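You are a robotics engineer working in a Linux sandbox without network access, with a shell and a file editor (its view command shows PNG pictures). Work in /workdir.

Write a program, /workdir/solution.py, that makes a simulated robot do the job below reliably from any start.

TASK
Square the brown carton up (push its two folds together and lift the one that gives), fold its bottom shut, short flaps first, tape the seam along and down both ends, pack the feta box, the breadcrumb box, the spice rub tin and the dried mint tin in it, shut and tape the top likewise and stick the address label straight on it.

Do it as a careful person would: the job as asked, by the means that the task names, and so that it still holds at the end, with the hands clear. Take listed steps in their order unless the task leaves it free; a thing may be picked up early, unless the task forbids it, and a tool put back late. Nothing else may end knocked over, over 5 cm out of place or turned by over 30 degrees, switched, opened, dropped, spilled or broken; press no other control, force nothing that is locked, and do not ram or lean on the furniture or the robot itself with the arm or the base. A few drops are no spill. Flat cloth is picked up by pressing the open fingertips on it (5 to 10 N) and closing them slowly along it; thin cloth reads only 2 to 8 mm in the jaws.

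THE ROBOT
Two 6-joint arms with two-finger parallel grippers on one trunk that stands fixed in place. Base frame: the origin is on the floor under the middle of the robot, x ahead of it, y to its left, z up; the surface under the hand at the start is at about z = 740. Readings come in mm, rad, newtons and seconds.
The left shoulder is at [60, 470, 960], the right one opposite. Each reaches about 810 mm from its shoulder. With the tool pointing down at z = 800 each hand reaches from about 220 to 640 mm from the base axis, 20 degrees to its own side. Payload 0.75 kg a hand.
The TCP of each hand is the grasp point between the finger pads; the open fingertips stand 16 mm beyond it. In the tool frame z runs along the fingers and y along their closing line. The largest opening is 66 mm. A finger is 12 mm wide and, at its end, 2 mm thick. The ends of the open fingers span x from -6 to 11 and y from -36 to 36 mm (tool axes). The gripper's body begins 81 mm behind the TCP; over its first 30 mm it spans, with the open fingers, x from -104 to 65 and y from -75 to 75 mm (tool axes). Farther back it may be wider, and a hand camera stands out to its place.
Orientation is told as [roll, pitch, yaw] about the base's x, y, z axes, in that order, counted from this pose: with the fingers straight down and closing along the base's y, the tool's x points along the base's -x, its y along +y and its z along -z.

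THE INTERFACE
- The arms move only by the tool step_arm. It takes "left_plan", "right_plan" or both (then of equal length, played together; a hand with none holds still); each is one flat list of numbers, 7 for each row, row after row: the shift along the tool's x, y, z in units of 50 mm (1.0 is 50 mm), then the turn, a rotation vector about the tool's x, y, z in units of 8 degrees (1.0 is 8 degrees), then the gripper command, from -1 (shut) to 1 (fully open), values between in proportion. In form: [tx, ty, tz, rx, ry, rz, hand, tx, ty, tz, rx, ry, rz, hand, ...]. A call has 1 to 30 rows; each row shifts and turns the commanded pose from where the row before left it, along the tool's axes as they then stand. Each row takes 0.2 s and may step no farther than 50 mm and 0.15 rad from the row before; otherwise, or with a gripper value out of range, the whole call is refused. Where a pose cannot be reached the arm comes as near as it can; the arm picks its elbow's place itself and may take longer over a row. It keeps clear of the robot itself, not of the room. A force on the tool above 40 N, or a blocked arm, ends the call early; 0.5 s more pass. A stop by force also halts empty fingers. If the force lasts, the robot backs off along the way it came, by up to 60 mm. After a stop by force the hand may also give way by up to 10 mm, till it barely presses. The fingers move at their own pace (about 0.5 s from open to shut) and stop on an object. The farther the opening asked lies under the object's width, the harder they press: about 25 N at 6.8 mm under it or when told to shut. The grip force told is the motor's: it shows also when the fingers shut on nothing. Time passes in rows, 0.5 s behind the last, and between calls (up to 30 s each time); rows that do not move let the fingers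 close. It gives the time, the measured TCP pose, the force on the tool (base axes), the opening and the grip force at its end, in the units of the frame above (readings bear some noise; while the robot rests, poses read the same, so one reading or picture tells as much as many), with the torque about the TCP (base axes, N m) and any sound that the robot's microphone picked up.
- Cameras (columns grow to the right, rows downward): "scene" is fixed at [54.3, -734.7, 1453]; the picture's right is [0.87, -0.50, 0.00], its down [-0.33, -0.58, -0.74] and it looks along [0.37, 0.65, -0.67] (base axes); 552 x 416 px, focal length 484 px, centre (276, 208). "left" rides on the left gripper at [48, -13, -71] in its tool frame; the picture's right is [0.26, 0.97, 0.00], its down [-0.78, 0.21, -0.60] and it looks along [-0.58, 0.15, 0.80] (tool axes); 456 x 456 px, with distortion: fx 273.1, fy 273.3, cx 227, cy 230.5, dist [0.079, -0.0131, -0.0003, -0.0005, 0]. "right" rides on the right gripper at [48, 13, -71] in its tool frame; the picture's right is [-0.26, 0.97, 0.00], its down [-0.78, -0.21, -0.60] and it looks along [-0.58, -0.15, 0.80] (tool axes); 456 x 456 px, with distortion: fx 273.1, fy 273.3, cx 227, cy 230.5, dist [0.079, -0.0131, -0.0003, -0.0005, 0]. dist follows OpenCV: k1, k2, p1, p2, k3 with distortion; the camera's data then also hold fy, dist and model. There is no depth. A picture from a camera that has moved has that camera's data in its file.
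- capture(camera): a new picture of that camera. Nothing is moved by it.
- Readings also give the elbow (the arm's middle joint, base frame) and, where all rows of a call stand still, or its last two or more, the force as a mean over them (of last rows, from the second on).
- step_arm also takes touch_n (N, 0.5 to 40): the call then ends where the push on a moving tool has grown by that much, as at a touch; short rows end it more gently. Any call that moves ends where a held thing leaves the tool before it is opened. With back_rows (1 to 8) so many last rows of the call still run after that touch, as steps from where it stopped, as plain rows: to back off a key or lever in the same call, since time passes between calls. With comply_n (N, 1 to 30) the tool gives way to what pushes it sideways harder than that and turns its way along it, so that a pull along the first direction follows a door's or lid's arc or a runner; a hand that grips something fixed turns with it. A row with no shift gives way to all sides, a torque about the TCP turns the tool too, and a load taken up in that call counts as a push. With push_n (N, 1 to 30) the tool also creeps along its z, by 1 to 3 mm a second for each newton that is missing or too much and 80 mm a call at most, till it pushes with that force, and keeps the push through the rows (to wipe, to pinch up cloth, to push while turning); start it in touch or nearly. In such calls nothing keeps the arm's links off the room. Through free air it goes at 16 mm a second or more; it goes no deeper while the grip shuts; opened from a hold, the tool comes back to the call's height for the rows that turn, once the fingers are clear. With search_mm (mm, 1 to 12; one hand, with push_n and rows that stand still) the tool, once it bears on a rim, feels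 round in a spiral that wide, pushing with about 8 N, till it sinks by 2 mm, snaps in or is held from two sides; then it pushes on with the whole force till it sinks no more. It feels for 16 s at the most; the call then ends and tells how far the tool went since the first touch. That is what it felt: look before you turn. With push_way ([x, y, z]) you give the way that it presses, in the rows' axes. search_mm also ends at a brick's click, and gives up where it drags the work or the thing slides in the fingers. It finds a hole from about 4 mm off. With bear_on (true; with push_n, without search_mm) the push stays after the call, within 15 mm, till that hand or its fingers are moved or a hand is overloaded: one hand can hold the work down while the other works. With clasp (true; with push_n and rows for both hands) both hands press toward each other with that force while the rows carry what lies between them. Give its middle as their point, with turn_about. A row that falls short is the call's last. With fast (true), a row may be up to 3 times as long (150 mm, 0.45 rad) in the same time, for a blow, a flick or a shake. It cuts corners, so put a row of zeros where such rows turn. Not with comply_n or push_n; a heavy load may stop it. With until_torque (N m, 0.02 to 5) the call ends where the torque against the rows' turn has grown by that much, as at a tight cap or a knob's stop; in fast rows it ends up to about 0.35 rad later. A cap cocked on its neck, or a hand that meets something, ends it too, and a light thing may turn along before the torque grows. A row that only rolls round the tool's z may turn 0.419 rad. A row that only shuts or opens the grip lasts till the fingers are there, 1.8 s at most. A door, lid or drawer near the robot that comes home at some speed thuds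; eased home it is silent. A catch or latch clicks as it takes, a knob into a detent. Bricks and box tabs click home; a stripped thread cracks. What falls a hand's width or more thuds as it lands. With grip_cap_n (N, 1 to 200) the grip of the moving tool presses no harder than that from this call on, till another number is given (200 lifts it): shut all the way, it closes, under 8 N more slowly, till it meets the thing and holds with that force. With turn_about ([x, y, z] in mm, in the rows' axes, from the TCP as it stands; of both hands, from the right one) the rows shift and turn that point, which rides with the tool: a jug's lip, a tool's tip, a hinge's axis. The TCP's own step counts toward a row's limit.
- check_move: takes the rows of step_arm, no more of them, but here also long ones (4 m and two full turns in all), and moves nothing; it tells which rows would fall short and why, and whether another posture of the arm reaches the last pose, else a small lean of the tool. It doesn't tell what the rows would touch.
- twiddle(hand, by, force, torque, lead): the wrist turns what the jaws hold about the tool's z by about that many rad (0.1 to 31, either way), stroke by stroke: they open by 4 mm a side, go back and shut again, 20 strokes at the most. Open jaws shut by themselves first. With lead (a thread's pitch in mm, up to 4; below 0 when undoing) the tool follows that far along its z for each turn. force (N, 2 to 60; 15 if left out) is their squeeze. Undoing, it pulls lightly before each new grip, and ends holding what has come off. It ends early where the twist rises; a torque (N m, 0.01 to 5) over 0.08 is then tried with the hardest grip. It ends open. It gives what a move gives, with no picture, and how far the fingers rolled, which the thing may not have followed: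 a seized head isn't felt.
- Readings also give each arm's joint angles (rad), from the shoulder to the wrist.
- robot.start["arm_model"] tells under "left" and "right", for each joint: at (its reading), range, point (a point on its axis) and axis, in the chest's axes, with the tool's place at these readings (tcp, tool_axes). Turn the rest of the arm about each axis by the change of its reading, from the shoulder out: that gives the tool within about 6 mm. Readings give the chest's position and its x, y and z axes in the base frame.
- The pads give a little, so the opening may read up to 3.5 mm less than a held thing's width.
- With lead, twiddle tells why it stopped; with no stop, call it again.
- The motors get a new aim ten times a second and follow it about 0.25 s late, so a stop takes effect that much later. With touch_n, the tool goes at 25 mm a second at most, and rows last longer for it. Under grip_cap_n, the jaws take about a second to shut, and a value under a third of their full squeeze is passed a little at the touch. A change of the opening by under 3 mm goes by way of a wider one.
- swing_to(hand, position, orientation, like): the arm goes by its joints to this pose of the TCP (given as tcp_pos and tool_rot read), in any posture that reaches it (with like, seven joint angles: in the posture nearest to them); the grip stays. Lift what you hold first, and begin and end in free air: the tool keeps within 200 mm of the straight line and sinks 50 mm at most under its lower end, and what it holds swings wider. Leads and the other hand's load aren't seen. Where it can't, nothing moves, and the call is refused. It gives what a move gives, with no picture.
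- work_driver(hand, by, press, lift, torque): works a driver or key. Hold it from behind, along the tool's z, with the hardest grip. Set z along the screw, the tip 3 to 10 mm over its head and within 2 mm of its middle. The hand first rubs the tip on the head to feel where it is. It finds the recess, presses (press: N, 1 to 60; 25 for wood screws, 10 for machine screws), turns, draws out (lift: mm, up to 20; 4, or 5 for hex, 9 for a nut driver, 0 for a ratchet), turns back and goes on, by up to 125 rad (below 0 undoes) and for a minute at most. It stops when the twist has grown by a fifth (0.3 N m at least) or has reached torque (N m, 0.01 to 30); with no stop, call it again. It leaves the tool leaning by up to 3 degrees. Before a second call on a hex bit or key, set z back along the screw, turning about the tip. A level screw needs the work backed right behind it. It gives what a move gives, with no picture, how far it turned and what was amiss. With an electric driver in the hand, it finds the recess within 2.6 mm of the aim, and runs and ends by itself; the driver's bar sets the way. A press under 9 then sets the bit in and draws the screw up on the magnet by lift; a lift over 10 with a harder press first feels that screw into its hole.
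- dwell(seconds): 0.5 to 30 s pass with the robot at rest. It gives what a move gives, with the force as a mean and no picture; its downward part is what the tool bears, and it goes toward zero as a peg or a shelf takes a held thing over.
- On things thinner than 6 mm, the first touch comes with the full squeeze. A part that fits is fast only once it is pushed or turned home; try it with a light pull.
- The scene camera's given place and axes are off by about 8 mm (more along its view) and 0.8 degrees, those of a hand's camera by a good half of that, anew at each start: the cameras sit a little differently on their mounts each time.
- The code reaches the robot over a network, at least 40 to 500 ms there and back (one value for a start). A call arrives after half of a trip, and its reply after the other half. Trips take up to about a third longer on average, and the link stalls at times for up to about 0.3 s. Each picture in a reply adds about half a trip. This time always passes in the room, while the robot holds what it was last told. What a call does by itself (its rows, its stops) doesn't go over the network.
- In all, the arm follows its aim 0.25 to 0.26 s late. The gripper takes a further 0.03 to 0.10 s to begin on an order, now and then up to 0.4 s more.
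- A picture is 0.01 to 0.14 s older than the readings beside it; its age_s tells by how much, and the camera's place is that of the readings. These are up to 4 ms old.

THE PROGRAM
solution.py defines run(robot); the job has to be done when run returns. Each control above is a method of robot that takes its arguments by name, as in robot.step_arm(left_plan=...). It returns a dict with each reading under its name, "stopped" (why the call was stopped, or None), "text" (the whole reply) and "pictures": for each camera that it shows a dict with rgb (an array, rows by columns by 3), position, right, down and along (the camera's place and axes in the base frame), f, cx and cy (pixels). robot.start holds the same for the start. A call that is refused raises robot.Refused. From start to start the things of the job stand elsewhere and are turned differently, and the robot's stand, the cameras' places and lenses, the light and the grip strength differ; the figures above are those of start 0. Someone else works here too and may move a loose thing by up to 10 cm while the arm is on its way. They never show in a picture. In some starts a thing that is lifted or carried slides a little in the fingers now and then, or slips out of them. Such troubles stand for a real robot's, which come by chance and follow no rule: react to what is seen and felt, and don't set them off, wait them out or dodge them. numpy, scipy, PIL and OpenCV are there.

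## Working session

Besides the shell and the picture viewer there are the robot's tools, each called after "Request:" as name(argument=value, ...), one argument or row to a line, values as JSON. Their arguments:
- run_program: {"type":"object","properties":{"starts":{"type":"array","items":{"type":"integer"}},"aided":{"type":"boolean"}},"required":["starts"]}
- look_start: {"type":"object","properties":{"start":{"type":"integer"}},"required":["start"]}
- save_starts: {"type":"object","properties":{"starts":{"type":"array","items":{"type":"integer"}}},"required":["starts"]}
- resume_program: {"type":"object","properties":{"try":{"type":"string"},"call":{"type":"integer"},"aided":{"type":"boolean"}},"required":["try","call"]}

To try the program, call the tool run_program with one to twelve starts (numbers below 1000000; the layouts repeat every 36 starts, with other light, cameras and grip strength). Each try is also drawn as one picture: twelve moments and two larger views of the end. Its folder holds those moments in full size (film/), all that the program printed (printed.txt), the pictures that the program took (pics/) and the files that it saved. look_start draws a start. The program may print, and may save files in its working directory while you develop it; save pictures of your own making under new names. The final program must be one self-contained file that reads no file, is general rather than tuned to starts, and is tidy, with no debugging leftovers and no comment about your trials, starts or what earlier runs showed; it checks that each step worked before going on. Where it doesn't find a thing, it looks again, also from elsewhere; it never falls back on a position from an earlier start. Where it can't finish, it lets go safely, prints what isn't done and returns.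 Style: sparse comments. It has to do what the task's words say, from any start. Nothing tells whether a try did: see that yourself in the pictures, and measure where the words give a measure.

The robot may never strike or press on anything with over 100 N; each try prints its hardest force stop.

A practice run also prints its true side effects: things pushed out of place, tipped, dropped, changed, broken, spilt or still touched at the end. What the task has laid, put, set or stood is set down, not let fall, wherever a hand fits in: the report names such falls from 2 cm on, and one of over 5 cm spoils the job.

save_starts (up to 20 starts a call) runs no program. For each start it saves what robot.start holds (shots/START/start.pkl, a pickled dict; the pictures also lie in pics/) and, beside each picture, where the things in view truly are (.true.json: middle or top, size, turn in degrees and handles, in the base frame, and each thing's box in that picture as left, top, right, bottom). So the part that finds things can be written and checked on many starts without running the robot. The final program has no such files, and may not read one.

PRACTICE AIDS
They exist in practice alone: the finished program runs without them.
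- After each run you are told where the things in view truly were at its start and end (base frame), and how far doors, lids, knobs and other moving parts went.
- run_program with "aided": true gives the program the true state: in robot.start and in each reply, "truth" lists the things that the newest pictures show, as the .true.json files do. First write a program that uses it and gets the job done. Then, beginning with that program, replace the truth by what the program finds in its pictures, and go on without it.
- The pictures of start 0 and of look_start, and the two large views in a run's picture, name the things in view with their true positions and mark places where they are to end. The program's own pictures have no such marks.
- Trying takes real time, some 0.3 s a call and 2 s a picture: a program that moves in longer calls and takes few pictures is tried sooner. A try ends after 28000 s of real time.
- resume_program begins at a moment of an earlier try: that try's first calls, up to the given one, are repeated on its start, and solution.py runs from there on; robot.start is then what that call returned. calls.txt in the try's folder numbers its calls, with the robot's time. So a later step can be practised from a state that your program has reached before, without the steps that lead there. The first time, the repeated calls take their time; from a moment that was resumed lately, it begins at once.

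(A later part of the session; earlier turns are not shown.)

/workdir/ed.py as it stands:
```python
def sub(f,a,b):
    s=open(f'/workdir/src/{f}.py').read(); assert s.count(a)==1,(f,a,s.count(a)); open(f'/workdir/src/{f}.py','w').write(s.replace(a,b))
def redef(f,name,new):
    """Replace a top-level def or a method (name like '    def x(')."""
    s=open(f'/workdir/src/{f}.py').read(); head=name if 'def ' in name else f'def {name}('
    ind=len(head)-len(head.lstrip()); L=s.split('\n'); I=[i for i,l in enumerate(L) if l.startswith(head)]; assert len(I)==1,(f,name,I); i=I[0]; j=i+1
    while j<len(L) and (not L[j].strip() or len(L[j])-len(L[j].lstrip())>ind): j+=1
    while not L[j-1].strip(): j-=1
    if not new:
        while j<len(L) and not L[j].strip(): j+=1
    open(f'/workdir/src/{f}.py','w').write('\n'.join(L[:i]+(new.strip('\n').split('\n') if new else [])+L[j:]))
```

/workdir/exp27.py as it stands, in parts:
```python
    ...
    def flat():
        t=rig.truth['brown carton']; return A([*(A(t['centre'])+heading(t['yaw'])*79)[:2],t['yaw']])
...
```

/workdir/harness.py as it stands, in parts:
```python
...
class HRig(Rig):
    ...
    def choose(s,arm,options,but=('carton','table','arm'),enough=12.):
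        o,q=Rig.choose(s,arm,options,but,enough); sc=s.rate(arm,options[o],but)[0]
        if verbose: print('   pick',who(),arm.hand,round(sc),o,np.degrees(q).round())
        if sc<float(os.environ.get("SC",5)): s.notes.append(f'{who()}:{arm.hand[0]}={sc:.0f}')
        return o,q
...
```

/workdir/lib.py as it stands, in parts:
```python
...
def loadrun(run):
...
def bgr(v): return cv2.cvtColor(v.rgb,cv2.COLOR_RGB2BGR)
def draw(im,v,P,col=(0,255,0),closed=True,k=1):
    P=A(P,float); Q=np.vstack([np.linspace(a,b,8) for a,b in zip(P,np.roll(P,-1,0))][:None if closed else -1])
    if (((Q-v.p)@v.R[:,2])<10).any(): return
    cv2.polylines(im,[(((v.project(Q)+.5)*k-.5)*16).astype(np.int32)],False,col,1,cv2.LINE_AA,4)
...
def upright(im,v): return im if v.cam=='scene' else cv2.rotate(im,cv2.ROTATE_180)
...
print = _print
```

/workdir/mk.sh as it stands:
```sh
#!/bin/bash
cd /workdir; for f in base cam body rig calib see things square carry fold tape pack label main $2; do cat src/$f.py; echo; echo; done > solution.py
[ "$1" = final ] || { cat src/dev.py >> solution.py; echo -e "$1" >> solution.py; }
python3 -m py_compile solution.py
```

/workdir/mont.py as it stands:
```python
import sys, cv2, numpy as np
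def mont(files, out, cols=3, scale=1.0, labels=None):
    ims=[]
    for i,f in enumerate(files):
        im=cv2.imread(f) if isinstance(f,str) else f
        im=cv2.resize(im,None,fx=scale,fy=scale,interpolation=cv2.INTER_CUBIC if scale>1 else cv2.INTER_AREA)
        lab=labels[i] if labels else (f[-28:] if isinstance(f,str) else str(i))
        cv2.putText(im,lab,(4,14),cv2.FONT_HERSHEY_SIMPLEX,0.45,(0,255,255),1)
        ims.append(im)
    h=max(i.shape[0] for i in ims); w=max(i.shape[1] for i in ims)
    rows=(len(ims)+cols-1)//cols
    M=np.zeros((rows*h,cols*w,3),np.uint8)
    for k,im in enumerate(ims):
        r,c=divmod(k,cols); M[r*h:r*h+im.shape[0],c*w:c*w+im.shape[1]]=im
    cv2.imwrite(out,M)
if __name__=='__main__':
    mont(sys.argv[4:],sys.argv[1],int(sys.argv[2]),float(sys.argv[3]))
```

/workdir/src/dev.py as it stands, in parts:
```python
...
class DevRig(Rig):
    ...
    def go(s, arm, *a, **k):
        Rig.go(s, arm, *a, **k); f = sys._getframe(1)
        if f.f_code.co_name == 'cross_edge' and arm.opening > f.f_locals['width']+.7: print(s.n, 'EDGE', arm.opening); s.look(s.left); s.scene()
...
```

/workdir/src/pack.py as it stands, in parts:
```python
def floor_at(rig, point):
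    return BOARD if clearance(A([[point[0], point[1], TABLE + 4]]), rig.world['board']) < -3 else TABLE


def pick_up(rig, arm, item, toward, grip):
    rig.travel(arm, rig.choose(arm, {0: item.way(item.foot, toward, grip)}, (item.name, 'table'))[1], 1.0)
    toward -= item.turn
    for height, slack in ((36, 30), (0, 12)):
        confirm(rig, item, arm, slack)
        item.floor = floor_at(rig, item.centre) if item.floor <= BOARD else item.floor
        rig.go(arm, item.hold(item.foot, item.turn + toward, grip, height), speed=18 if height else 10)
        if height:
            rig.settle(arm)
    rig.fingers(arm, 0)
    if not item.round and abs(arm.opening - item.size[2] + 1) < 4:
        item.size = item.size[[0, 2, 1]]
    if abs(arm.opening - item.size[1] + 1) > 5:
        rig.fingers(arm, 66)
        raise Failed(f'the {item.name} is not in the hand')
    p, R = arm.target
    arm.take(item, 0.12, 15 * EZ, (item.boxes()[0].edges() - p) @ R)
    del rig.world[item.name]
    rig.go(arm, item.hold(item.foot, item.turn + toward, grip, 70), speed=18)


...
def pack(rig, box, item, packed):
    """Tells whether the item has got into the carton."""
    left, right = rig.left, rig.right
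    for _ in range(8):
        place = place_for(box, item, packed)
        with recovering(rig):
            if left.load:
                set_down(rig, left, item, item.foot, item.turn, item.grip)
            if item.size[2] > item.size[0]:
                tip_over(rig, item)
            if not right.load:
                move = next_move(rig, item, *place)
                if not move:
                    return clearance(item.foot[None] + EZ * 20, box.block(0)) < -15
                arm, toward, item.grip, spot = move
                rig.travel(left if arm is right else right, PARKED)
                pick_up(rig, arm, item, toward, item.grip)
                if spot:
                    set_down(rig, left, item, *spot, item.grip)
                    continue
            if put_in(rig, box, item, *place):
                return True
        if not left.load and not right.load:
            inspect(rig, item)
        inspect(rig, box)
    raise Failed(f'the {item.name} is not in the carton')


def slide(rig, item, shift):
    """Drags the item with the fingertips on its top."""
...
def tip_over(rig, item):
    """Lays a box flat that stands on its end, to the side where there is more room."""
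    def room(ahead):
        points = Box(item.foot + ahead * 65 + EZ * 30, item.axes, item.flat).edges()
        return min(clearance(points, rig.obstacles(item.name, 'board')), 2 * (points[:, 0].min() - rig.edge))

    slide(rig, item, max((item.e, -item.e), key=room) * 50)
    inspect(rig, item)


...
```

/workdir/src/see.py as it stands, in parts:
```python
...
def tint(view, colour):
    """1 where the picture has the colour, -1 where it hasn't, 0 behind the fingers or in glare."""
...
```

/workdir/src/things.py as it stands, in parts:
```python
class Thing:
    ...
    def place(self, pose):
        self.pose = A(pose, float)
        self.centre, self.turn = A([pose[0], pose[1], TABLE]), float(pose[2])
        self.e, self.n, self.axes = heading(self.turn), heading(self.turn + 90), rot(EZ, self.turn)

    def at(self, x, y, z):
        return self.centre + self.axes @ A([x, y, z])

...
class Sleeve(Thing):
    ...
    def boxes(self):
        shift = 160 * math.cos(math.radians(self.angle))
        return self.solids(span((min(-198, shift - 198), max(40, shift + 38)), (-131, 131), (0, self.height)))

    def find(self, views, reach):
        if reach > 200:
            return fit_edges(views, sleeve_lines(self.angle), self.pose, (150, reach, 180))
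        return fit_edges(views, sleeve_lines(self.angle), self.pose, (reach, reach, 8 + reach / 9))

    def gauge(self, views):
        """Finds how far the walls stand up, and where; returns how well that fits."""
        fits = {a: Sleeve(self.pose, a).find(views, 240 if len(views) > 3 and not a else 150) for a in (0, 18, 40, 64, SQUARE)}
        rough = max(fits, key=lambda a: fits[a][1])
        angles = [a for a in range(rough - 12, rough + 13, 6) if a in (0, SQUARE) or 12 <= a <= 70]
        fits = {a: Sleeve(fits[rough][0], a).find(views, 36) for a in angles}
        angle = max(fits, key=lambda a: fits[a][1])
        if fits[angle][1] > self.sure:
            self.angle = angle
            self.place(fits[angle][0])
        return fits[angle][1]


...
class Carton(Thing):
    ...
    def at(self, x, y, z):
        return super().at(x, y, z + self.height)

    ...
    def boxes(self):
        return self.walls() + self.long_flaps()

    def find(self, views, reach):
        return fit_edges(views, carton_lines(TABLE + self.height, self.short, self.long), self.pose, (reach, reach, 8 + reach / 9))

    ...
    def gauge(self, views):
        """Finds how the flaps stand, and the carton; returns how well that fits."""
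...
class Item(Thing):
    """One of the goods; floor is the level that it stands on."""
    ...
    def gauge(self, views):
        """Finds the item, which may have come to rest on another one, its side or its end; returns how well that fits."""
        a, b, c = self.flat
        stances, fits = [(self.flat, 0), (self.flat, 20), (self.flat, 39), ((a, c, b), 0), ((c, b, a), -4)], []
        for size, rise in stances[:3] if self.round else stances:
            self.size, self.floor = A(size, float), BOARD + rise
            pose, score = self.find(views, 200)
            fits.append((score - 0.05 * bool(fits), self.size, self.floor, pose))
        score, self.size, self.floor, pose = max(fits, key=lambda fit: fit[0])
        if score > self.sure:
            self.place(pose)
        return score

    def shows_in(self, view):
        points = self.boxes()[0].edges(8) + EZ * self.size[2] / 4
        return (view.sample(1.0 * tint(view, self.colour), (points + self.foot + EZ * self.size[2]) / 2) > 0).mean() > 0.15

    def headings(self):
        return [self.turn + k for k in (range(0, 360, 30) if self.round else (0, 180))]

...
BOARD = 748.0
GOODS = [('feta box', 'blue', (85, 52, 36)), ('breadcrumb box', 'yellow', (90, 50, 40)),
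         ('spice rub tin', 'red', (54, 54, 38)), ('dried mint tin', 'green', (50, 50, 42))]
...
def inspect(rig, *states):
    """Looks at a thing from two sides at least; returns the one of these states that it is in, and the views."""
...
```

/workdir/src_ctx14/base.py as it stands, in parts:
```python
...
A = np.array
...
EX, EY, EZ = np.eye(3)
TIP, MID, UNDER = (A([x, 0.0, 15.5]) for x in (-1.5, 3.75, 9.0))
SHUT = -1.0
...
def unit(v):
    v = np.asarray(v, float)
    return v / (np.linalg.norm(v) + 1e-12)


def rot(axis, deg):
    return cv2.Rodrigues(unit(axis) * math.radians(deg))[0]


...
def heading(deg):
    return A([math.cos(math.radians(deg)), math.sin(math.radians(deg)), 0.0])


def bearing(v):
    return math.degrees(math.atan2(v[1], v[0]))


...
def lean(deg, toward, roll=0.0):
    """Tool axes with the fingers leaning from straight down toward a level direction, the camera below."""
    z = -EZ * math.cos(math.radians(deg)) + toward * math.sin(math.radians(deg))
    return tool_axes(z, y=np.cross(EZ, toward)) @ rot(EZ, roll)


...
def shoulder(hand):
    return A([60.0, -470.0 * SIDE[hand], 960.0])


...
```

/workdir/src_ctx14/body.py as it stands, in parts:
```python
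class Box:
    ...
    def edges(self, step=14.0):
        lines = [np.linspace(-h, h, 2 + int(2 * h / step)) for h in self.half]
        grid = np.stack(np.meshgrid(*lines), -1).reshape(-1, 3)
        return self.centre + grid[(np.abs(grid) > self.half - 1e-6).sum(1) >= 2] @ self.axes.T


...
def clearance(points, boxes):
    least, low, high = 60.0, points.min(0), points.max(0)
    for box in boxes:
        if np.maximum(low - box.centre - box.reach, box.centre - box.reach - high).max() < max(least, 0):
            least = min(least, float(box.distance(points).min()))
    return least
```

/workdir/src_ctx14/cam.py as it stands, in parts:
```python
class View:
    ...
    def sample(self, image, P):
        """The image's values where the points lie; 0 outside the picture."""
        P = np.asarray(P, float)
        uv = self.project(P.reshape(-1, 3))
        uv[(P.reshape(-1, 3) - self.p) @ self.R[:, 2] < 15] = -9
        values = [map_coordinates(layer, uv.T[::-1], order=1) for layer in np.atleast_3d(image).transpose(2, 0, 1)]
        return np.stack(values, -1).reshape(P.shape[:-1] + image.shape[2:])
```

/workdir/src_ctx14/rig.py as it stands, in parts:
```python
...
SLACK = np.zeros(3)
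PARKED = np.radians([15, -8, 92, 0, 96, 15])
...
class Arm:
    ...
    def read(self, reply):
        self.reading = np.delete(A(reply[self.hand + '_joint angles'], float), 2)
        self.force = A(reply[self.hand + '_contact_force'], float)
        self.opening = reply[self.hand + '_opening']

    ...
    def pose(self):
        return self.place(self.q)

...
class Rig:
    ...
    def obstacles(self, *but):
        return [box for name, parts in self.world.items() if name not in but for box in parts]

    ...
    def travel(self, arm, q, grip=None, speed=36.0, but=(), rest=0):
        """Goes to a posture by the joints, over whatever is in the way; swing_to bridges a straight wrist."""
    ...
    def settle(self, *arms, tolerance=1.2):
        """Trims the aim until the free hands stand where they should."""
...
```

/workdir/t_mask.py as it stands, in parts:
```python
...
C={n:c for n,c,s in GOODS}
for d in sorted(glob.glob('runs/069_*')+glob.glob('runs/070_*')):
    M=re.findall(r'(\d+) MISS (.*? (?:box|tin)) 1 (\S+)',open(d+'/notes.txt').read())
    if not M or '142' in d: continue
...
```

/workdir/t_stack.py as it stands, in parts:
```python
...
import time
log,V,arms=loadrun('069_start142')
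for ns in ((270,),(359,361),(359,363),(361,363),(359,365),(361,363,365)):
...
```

```bash
cd /workdir; python3 - <<'EOF'
from ed import *
redef('things','    def shows_in(','''    def shows_in(self, view):
        """Whether some of its top shows where it should."""
        points = [self.foot + self.axes @ (self.size * (x, y, 1)) for x in np.linspace(-0.4, 0.4, 9) for y in np.linspace(-0.3, 0.3, 5)]
        return (view.sample(1.0 * tint(view, self.colour), points) > 0).mean() > 0.12
''')
sub('pack','''                tip_over(rig, item)
            if not right''','''                tip_over(rig, item)
                continue
            if not right''')
EOF
cat > t_in.py <<'EOF'
from lib import *
import re
G={g[0]:g for g in GOODS}; res=[]; worst=[]
for d in sorted(glob.glob('runs/069_*')+glob.glob('runs/070_*')):
    log,V,arms=loadrun(d[5:]); byn={v.n:v for v in V}
    for n,ok,name,nv,sc,x,y,t in re.findall(r'(\d+) (see|MISS) (.*? (?:box|tin)) (\d+) (\S+) \[\s*(\S+)\s+(\S+)\s+(\S+?)\s*\]',open(d+'/notes.txt').read()):
        v=byn.get(int(n))
        if not v or nv!='1' or name not in v.truth: continue
        it=Item(*G[name]); T=v.truth[name]; it.place([float(x),float(y),float(t)]); it.floor=T['centre'][2]-T['size'][2]/2
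        if v.who==['put_in']:
            P=[it.foot+it.axes@(it.size*(a,b,1)) for a in np.linspace(-.4,.4,9) for b in np.linspace(-.3,.3,5)]
            res.append((round((v.sample(1.*tint(v,it.colour),P)>0).mean(),2),d[-3:],n,name[:4]))
        elif name=='feta box' and ok=='see':
            p,s=it.find([v],130); worst.append((round(s-float(sc),2),round(math.dist(p[:2],it.pose[:2]),1),d[-3:],n))
print(len(res),sorted(res)[:8]); print(len(worst),sorted(worst)[:4],sorted(worst)[-4:],sorted(worst,key=lambda w:-w[1])[:4])
log,V,arms=loadrun('070_start142')
for ns in ((301,302),(302,304),(301,306)):
    it=Item(*GOODS[0]); it.place((256,-37,0)); s=it.gauge([v for v in V if v.n in ns]); print(round(s,2),it.size,it.floor,it.pose)
log,V,arms=loadrun('069_start142')
for ns in ((359,363),(359,365)):
    it=Item(*GOODS[0]); it.place((300,60,0)); s=it.gauge([v for v in V if v.n in ns]); print(round(s,2),it.size,it.floor,it.pose)
for d in sorted(glob.glob('runs/070_*')):
    log,V,arms=loadrun(d[5:]); vs=[v for v in V if v.who==['inspect']]
    for a,b in zip(vs,vs[1:]):
        if b.n==a.n+1 and 'feta box' in a.truth and a.truth['feta box']['centre'][1]>-100 and math.dist(a.p,a.truth['feta box']['centre'])<420 and a.R[:,2]@unit(a.truth['feta box']['centre']-a.p)>.9:
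            T=a.truth['feta box']; it=Item(*GOODS[0]); it.place((*T['centre'][:2],T['yaw'])); s=it.gauge([a,b]); print(d[-3:],a.n,round(s,2),it.size,it.floor,it.pose,T['centre'],T['yaw'])
EOF
python3 t_in.py 2>&1 | sed 's/np.float64//g'
```

```text
71 [((0.42), '161', '329', 'feta'), ((0.58), '137', '275', 'brea'), ((0.67), '119', '312', 'brea'), ((0.67), '171', '300', 'feta'), ((0.67), '172', '291', 'feta'), ((0.69), '129', '275', 'feta'), ((0.71), '161', '331', 'feta'), ((0.71), '175', '294', 'feta')]
92 [((-0.05), 0.2, '129', '257'), ((-0.04), 0.2, '138', '277'), ((-0.04), 0.2, '138', '279'), ((-0.04), 1.0, '147', '297')] [((0.03), 0.2, '171', '244'), ((0.03), 0.8, '119', '334'), ((0.1), 1.2, '167', '292'), ((0.1), 1.9, '171', '281')] [((-0.04), 20.7, '142', '270'), ((-0.0), 17.6, '142', '359'), ((0.01), 7.0, '167', '271'), ((0.02), 4.0, '147', '292')]
0.62 [36. 52. 85.] 744.0 [267.25 -28.5   -3.38]
0.53 [36. 52. 85.] 744.0 [268.5  -24.25  -3.38]
0.66 [36. 52. 85.] 744.0 [266.5 -28.    4.5]
0.73 [85. 52. 36.] 787.0 [321.5   72.75   4.5 ]
0.82 [85. 52. 36.] 787.0 [321.75  70.75   2.25]
138 269 0.9 [85. 52. 36.] 748.0 [ 485.75   86.75 -174.  ] [483.0, 80.0, 766.0] -174.0
142 263 0.75 [85. 36. 52.] 748.0 [318.18 152.65   5.88] [320.0, 154.0, 766.0] 7.0
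142 301 0.62 [36. 52. 85.] 744.0 [267.41 -25.67  -2.  ] [269.0, -26.0, 782.0] -5.0
167 284 0.78 [85. 52. 36.] 748.0 [269.74 -66.46  93.88] [265.0, -72.0, 758.0] 89.0
171 273 0.73 [85. 52. 36.] 748.0 [284.    60.25 -84.12] [279.0, 59.0, 758.0] -83.0
```

```bash
cd /workdir; cat > t_m2.py <<'EOF'
from lib import *
log,V,arms=loadrun('070_start142'); ims=[]
for n in (263,264,301,302,304,306):
    v=[v for v in V if v.n==n][0]; t=tint(v,'blue'); im=bgr(v); m=cv2.cvtColor(((t+1)*127).astype(np.uint8),cv2.COLOR_GRAY2BGR)
    T=v.truth.get('feta box'); size=(85,52,36) if n<290 else (36,52,85)
    if T:
        for z in (-1,1): draw(m,v,A([[-1,-1,z],[1,-1,z],[1,1,z],[-1,1,z]])*size/2@rot(EZ,T['yaw']).T+T['centre'],(0,0,255))
    ims+=[upright(im,v),upright(m,v)]
mont(ims,'v/a.png',4,1,['']*12)
vs=[v for v in V if v.n in (263,264)]
for size in ((85,52,36),(85,36,52)):
    it=Item(*GOODS[0]); it.place((320,154,7)); it.size=A(size,float); print(it.find(vs,200),[it.find([v],200) for v in vs])
EOF
python3 t_m2.py
```

```text
(array([319.21, 152.59,   7.38]), np.float64(0.721068974092832)) [(array([320.5 , 150.75,   4.75]), np.float64(0.8362775967790094)), (array([318.51, 155.64,   7.  ]), np.float64(0.7007190835844609))]
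(array([318.18, 152.65,   5.88]), np.float64(0.7984114719671631)) [(array([317.93, 152.4 ,   6.25]), np.float64(0.9003564210652165)), (array([318.46, 149.66,   5.5 ]), np.float64(0.7117364760173449))]
```

View /workdir/v/a.png

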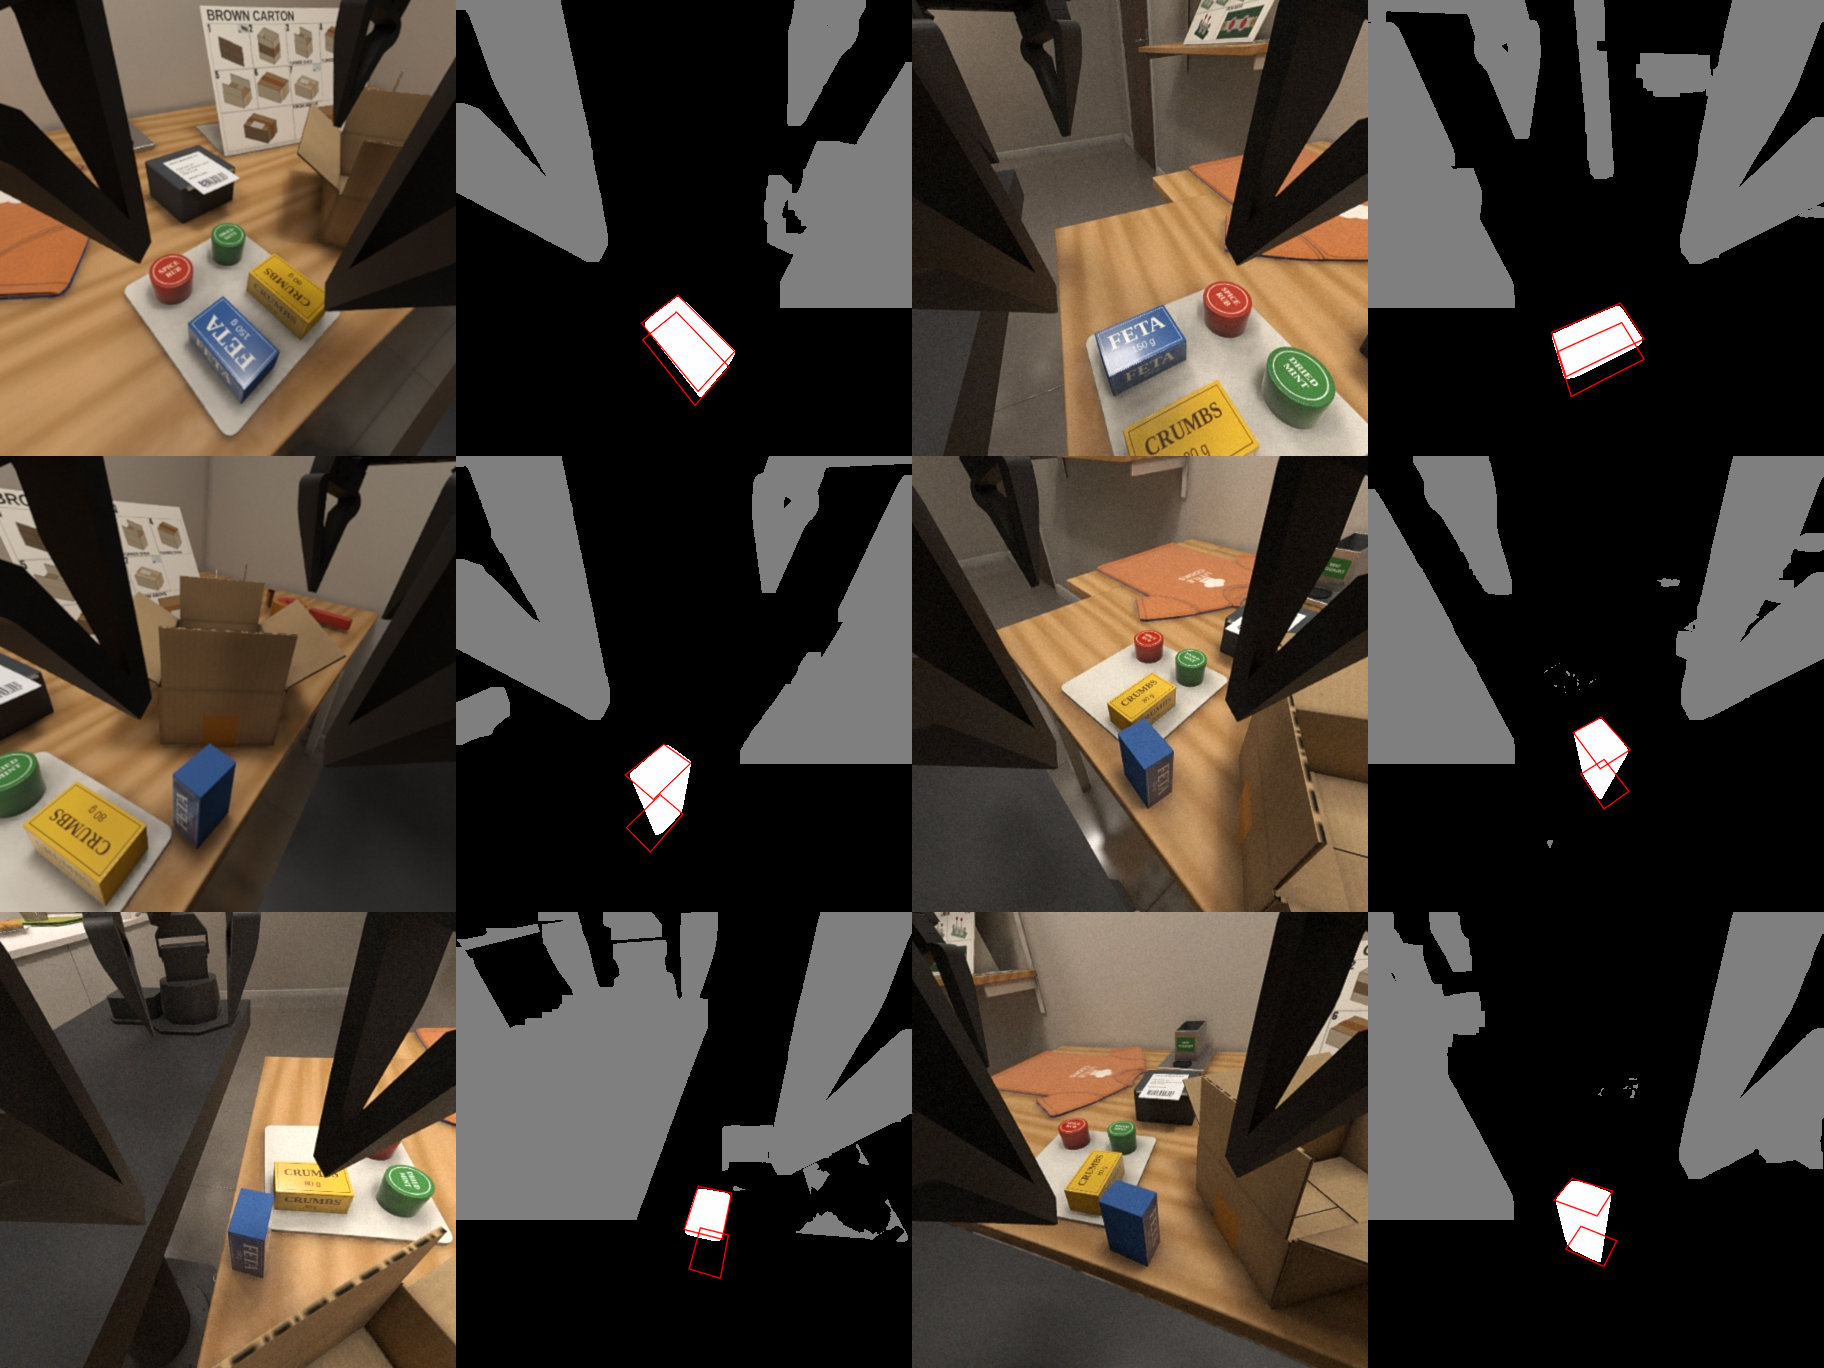

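```bash
cd /workdir; python3 - <<'EOF'
from ed import *
sub('pack','''        item.floor = floor_at(rig, item.centre) if item.floor <= BOARD else item.floor
''','''        if item.floor <= BOARD or clearance(item.boxes()[0].edges(), rig.obstacles(item.name, 'board')) > 8:
            item.floor = floor_at(rig, item.centre)
''')
EOF
cat mkck.py; tail -3 runs/070_start142/calls.txt; sed -n 294,304p runs/070_start142/calls.txt | cut -c1-100
```

```text
import sys; from lib import *
run,n,base=sys.argv[1],int(sys.argv[2]),sys.argv[3]
log,V,arms=loadrun(run); st=pickle.load(open(base,'rb')); e=[e for e in log if e[0]==n][0]
st.update(n=n,**e[4]); 
for k in sys.argv[4:]: st['world'].pop(k,None)
pickle.dump(st,open(rundir(run)+f'/ck_{n}.pkl','wb'))
315 633.0 s capture
316 637.0 s step_arm
317 639.6 s step_arm
294 597.1 s step_arm
295 599.3 s step_arm
296 599.4 s capture
297 603.0 s step_arm
298 603.8 s swing_to
299 606.7 s step_arm
300 607.5 s swing_to
301 607.6 s capture
302 607.6 s capture
303 611.3 s step_arm
304 611.4 s capture
```

```bash
cd /workdir; python3 mkck.py 070_start142 300 runs/070_start142/ck_6.pkl; cat > src/exp71.py <<'EOF'
def exp71(job):
    rig, (feta, bread, spice, mint) = job.rig, job.goods
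    feta.place((256, -37, 0)); inspect(rig, feta); print(feta.size, feta.pose)
    print(pack(rig, job.box, feta, []))
    for item, shift in ((spice, heading(100) * 25), (bread, heading(90) * 45)):
        p = item.pose; slide(rig, item, shift); inspect(rig, item); print(item.name, shift, item.pose - p, item.size, item.floor)
EOF
./mk.sh 'LAST=7; RESUME="/workdir/runs/070_start142/ck_300.pkl"; STEP={6:exp71}' exp71
```

```text
(no output)
```

Request:
resume_program(
  try="070_start142",
  call=300,
  aided=true,
)

```text
start 142: the program ran to its end; ended at 763 s after 87 calls; force stops 0; side effects: none; picture: runs/071_start142/film.png
truly, at the start (base frame, mm): brown carton middle [409.0, -137.0, 742.0], turned -103.0 degrees; feta box middle [322.0, 155.0, 766.0], turned 6.0 degrees; brown carton inside top [366.0, -127.0, 823.0], turned -103.0 degrees; breadcrumb box middle [332.0, 59.0, 768.0], turned 6.0 degrees; spice rub tin middle [431.0, 166.0, 767.0], turned -84.0 degrees; dried mint tin middle [441.0, 70.0, 769.0], turned -84.0 degrees; address label middle [573.0, 34.0, 815.0], turned -85.0 degrees; goods board middle [375.0, 112.0, 744.0], turned -84.0 degrees; brown carton left bottom flap middle [332.0, -83.0, 748.0], turned to 0.0 degrees (shut 90.0, open 0.0); brown carton front bottom flap middle [320.0, -116.0, 742.0], turned to 0.0 degrees (shut 90.0, open 0.0); brown carton left wall middle [417.0, -103.0, 748.0], turned to 2.0 degrees (shut 90.0, open 0.0); brown carton back bottom flap middle [284.0, -272.0, 751.0], turned to 0.0 degrees (shut 90.0, open 0.0); brown carton back wall middle [373.0, -293.0, 751.0], turned to 178.0 degrees (shut 90.0, open 0.0); label feeder middle [599.0, 36.0, 777.0], turned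 -85.0 degrees; brown carton left top flap middle [502.0, -123.0, 748.0], turned to 0.0 degrees (shut 90.0, open 0.0); brown carton front top flap middle [498.0, -158.0, 742.0], turned to 0.0 degrees (shut 90.0, open 0.0)
truly, at the end (base frame, mm): brown carton middle [449.0, -171.0, 792.0], turned -54.0 degrees; feta box middle [355.0, -240.0, 762.0], turned -149.0 degrees; brown carton inside top [383.0, -219.0, 748.0], turned -54.0 degrees; breadcrumb box middle [334.0, 104.0, 768.0], turned 6.0 degrees; spice rub tin middle [431.0, 189.0, 767.0], turned -84.0 degrees; dried mint tin middle [441.0, 71.0, 769.0], turned -84.0 degrees; address label middle [573.0, 34.0, 815.0], turned -85.0 degrees; brown carton right top flap middle [453.0, -314.0, 880.0], turned to 0.0 degrees (shut 90.0, open 0.0); brown carton back top flap middle [293.0, -287.0, 869.0], turned to -49.7 degrees (shut 90.0, open 0.0); brown carton right wall middle [453.0, -314.0, 792.0], turned to 89.0 degrees (shut 90.0, open 0.0); brown carton back wall middle [318.0, -269.0, 792.0], turned to 91.0 degrees (shut 90.0, open 0.0); brown carton left top flap middle [315.0, -126.0, 880.0], turned to -0.0 degrees (shut 90.0, open 0.0); brown carton front top flap middle [477.0, -151.0, 865.0], turned to -56.8 degrees (shut 90.0, open 0.0); brown carton right bottom flap middle [428.0, -282.0, 746.0], turned to 89.9 degrees (shut 90.0, open 0.0); brown carton back bottom flap middle [351.0, -245.0, 742.0], turned to 90.1 degrees (shut 90.0, open 0.0); brown carton left wall middle [315.0, -126.0, 792.0], turned to 89.0 degrees (shut 90.0, open 0.0)
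truly, parts that move: brown carton left bottom flap turns from 90 (shut) to 0 (open) degrees: 0 at the start, 0 to 143.5 on the way, 89.9 at the end; brown carton front bottom flap turns from 90 (shut) to 0 (open) degrees: 0 at the start, -0.1 to 90.3 on the way, 90.2 at the end; brown carton left wall turns from 90 (shut) to 0 (open) degrees: 2 at the start, 2 to 135 on the way, 89 at the end; brown carton back bottom flap turns from 90 (shut) to 0 (open) degrees: 0 at the start, 0 to 90.3 on the way, 90.1 at the end; brown carton back wall turns from 90 (shut) to 0 (open) degrees: 178 at the start, 45 to 178 on the way, 91 at the end; brown carton left top flap turns from 90 (shut) to 0 (open) degrees: 0 at the start, 0 to 0 on the way, -0 at the end; brown carton front top flap turns from 90 (shut) to 0 (open) degrees: 0 at the start, -98.4 to 1.6 on the way, -56.8 at the end; brown carton back top flap turns from 90 (shut) to 0 (open) degrees: 0 at the start, -86.7 to 1.4 on the way, -49.7 at the end
[36. 52. 85.] [267.25 -27.75  -8.25]
Trouble: the feta box has been moved
True
spice rub tin [-4.34 24.62  0.  ] [ 0.25 24.    0.  ] [54. 54. 38.] 748.0
breadcrumb box [ 0. 45.  0.] [ 4.  44.5 -1.5] [90. 50. 40.] 748.0
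```

```bash
cd /workdir; cut -c1-130 runs/071_start142/notes.txt | head -24; grep -n "feta" runs/070_start138/notes.txt | head -20
```

```text
304 see feta box 2 0.58 [267. -28.  -8.] mv=2 err=-2,-2,-3.2
[36. 52. 85.] [267.25 -27.75  -8.25]
312 see feta box 2 0.71 [318. -32.   4.] mv=0 err=-1,-2,84.5
320 see feta box 2 0.69 [364. -25.  -2.] mv=0 err=-1,-3,0.5
330 see feta box 2 0.80 [299. -34.  -5.] mv=0 err=0,-3,1.1
333 see feta box 1 0.61 [308. -34.   3.] mv=15 err=9,-3,9.4
335 see feta box 1 0.63 [297. -35.   1.] mv=12 err=-2,-4,7.1
Trouble: the feta box has been moved
335 back_off
341 see feta box 2 0.75 [297. -34.  -3.] mv=0 err=-2,-3,3.0
345 see carton 2 0.38 [ 386. -220.  -53.] mv=1 err=1,-2,0.6 [-3.0, 0.0] [-51.0, -60.0] -50 -57 0 0
348 see feta box 1 0.59 [306. -34.   3.] mv=13 err=7,-3,8.6
350 see feta box 1 0.63 [298. -35.   4.] mv=9 err=-1,-4,9.8
True
376 see spice rub tin 2 0.84 [430. 189.   0.] mv=0 err=-1,0,0.0
spice rub tin [-4.34 24.62  0.  ] [ 0.25 24.    0.  ] [54. 54. 38.] 748.0
383 see breadcrumb box 2 0.89 [333. 102.   5.] mv=0 err=-1,-2,-0.8
breadcrumb box [ 0. 45.  0.] [ 4.  44.5 -1.5] [90. 50. 40.] 748.0
D6@384/757s
384 back_off
1:32 see feta box 15 0.89 [486.  87.   6.] mv=100 err=3,7,0.4
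30:262 MISS feta box 1 0.39 [486.  87.   6.] mv=100 err=3,7,0.4
32:265 see feta box 1 0.90 [486.  86.   8.] mv=3 err=3,6,1.9
33:Trouble: the feta box did not show from close by
35:270 see feta box 2 0.90 [486.  87.   6.] mv=0 err=3,7,-0.4
37:277 see feta box 1 0.60 [499.  89.   9.] mv=16 err=16,9,3.0
38:279 see feta box 1 0.62 [492.  88.   7.] mv=8 err=9,8,1.1
39:291 see feta box 1 0.92 [305. -28.   0.] mv=9 err=2,5,1.0
40:296 see feta box 1 0.88 [305. -28.  -0.] mv=1 err=2,5,0.6
41:312 see feta box 1 0.85 [ 368. -225.   37.] mv=3 err=6,8,0.3
```

View /workdir/runs/071_start142/film.png

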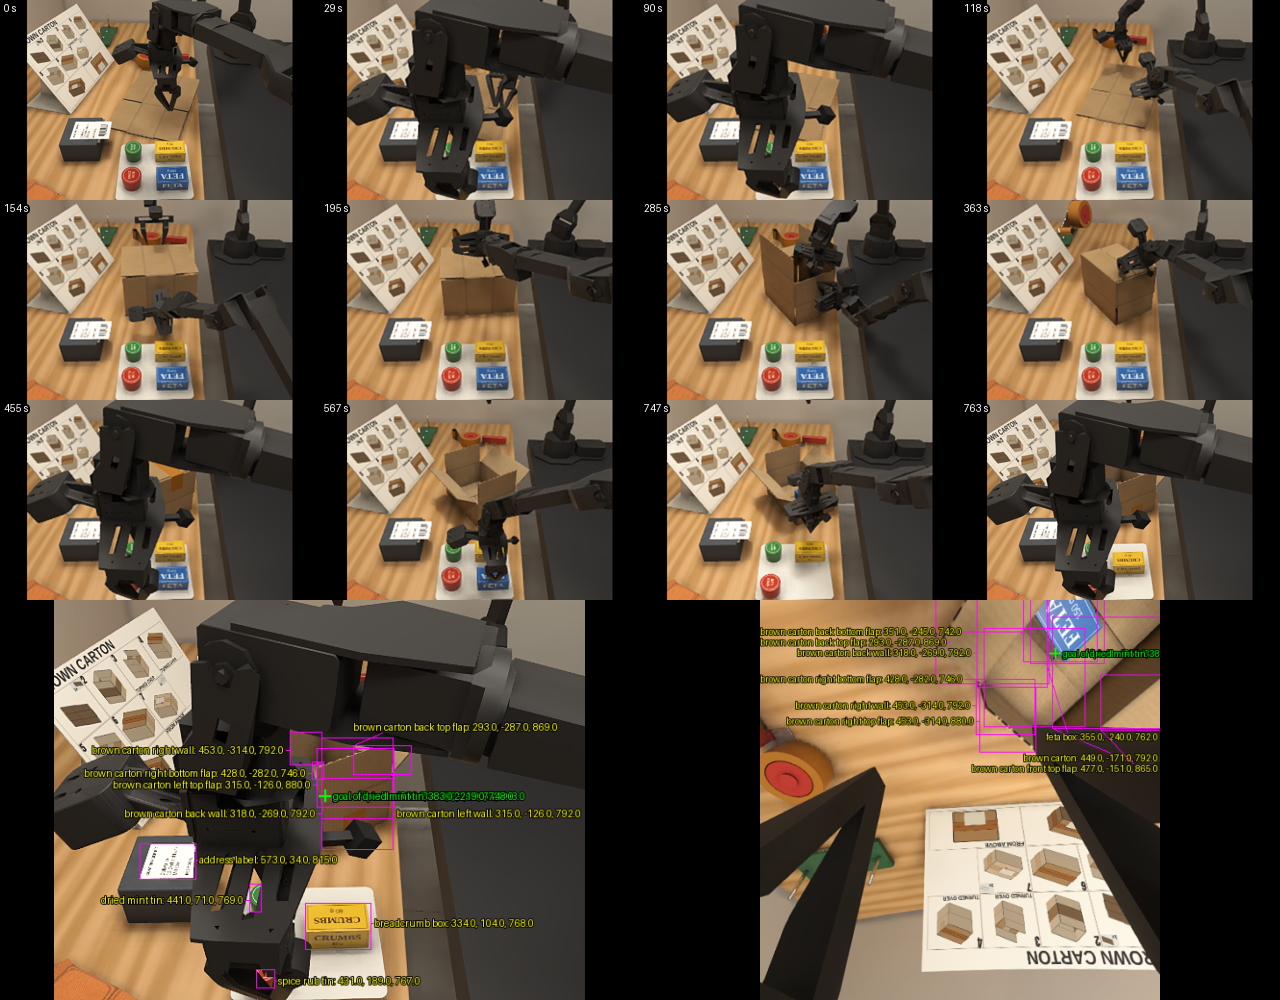

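```bash
cd /workdir; python3 - <<'EOF'
from ed import *
redef('things','    def gauge(self, views):\n        """Finds the item' if 0 else '    def headings(','''    def headings(self):
        return [self.turn + k for k in (range(0, 360, 30) if self.round else (0, 180))]''')
sub('things','''which may have come to rest on another one, its side or its end; returns how well that fits."""
        a, b, c = self.flat
        stances, fits = [(self.flat, 0), (self.flat, 20), (self.flat, 39), ((a, c, b), 0), ((c, b, a), -4)], []
        for size, rise in stances[:3] if self.round else stances:
''','''which may have come to rest on another one or on its end; returns how well that fits."""
        fits = []
        for size, rise in [(self.flat, 0), (self.flat, 20), (self.flat, 39)] + [(self.flat[::-1], -4)] * (not self.round):
''')
redef('pack','slide','''def shove(rig, item, start, shift, force):
    """Moves the item with the shut fingers from start, pressing down with the force."""
    arm, other = (rig.left, rig.right) if start[1] > 0 else (rig.right, rig.left)
    end, down = start + shift, -EZ * force
    points = (start + EZ * 45, SLACK), (start, down), (end, unit(shift) * 3 + down), (end + EZ * 45, SLACK)
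    ways = {(k, h): [at(p, lean(k, heading(bearing(start - shoulder(arm.hand)) + h)), SHUT, push, UNDER) for p, push in points]
            for k in (5, 18, 30) for h in (0, 30, -30, 60, -60)}
    pick, q = rig.choose(arm, ways, (item.name, 'arm'))
    rig.travel(other, PARKED)
    rig.travel(arm, q, SHUT)
    rig.settle(arm, tolerance=2.0)
    rig.go(arm, *ways[pick][1:], speed=6)
''')
sub('pack','''    slide(rig, item, max((item.e, -item.e), key=room) * 50)
''','''    ahead = max((item.e, -item.e), key=room)
    shove(rig, item, item.foot + EZ * (item.size[2] - 14) - ahead * 42, ahead * 68, 0)
''')
sub('pack','''                slide(rig, item, shift)
''','''                shove(rig, item, item.foot + EZ * item.size[2] - unit(shift) * 10, shift, 9)
''')
EOF
cat > src/exp71.py <<'EOF'
def exp71(job):
    rig, (feta, bread, spice, mint) = job.rig, job.goods
    feta.place((256, -37, 0)); inspect(rig, feta); print(feta.size, feta.pose)
    print(pack(rig, job.box, feta, []))
EOF
./mk.sh 'LAST=7; RESUME="/workdir/runs/070_start142/ck_300.pkl"; STEP={6:exp71}' exp71
python3 - <<'EOF'
from lib import *
ims=[]
for run,n in (('071_start142',333),('071_start142',335),('070_start138',277),('070_start138',279)):
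    log,V,arms=loadrun(run); v=[v for v in V if v.n==n][0]; t=tint(v,'blue'); im=bgr(v); m=cv2.cvtColor(((t+1)*127).astype(np.uint8),cv2.COLOR_GRAY2BGR)
    T=v.truth.get('feta box'); size=(85,52,36)
    for z in (-1,1): draw(m,v,A([[-1,-1,z],[1,-1,z],[1,1,z],[-1,1,z]])*size/2@rot(EZ,T['yaw']).T+T['centre'],(0,0,255))
    it=Item(*GOODS[0]); it.place((*T['centre'][:2],T['yaw'])); it.floor=T['centre'][2]-18; print(T,it.find([v],130))
    ims+=[upright(im,v),upright(m,v)]
mont(ims,'v/a.png',4,.9,['']*12)
EOF
```

```text
{'name': 'feta box', 'centre': [299.0, -31.0, 758.0], 'size': [85.0, 52.0, 36.0], 'yaw': -6.0, 'tilt': 0, 'foot_top_z': [740.0, 776.0]} (array([300., -32.,  -6.]), np.float64(0.8665249637967191))
{'name': 'feta box', 'centre': [299.0, -31.0, 758.0], 'size': [85.0, 52.0, 36.0], 'yaw': -6.0, 'tilt': 0, 'foot_top_z': [740.0, 776.0]} (array([297.81, -32.44,  -6.  ]), np.float64(0.8906532275487176))
{'name': 'feta box', 'centre': [483.0, 80.0, 766.0], 'size': [85.0, 52.0, 36.0], 'yaw': -174.0, 'tilt': 0, 'foot_top_z': [748.0, 784.0]} (array([502.09,  78.05, -97.5 ]), np.float64(0.391883721895769))
{'name': 'feta box', 'centre': [483.0, 80.0, 766.0], 'size': [85.0, 52.0, 36.0], 'yaw': -174.0, 'tilt': 0, 'foot_top_z': [748.0, 784.0]} (array([ 492.52,   88.7 , -207.38]), np.float64(0.49024803374066495))
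```

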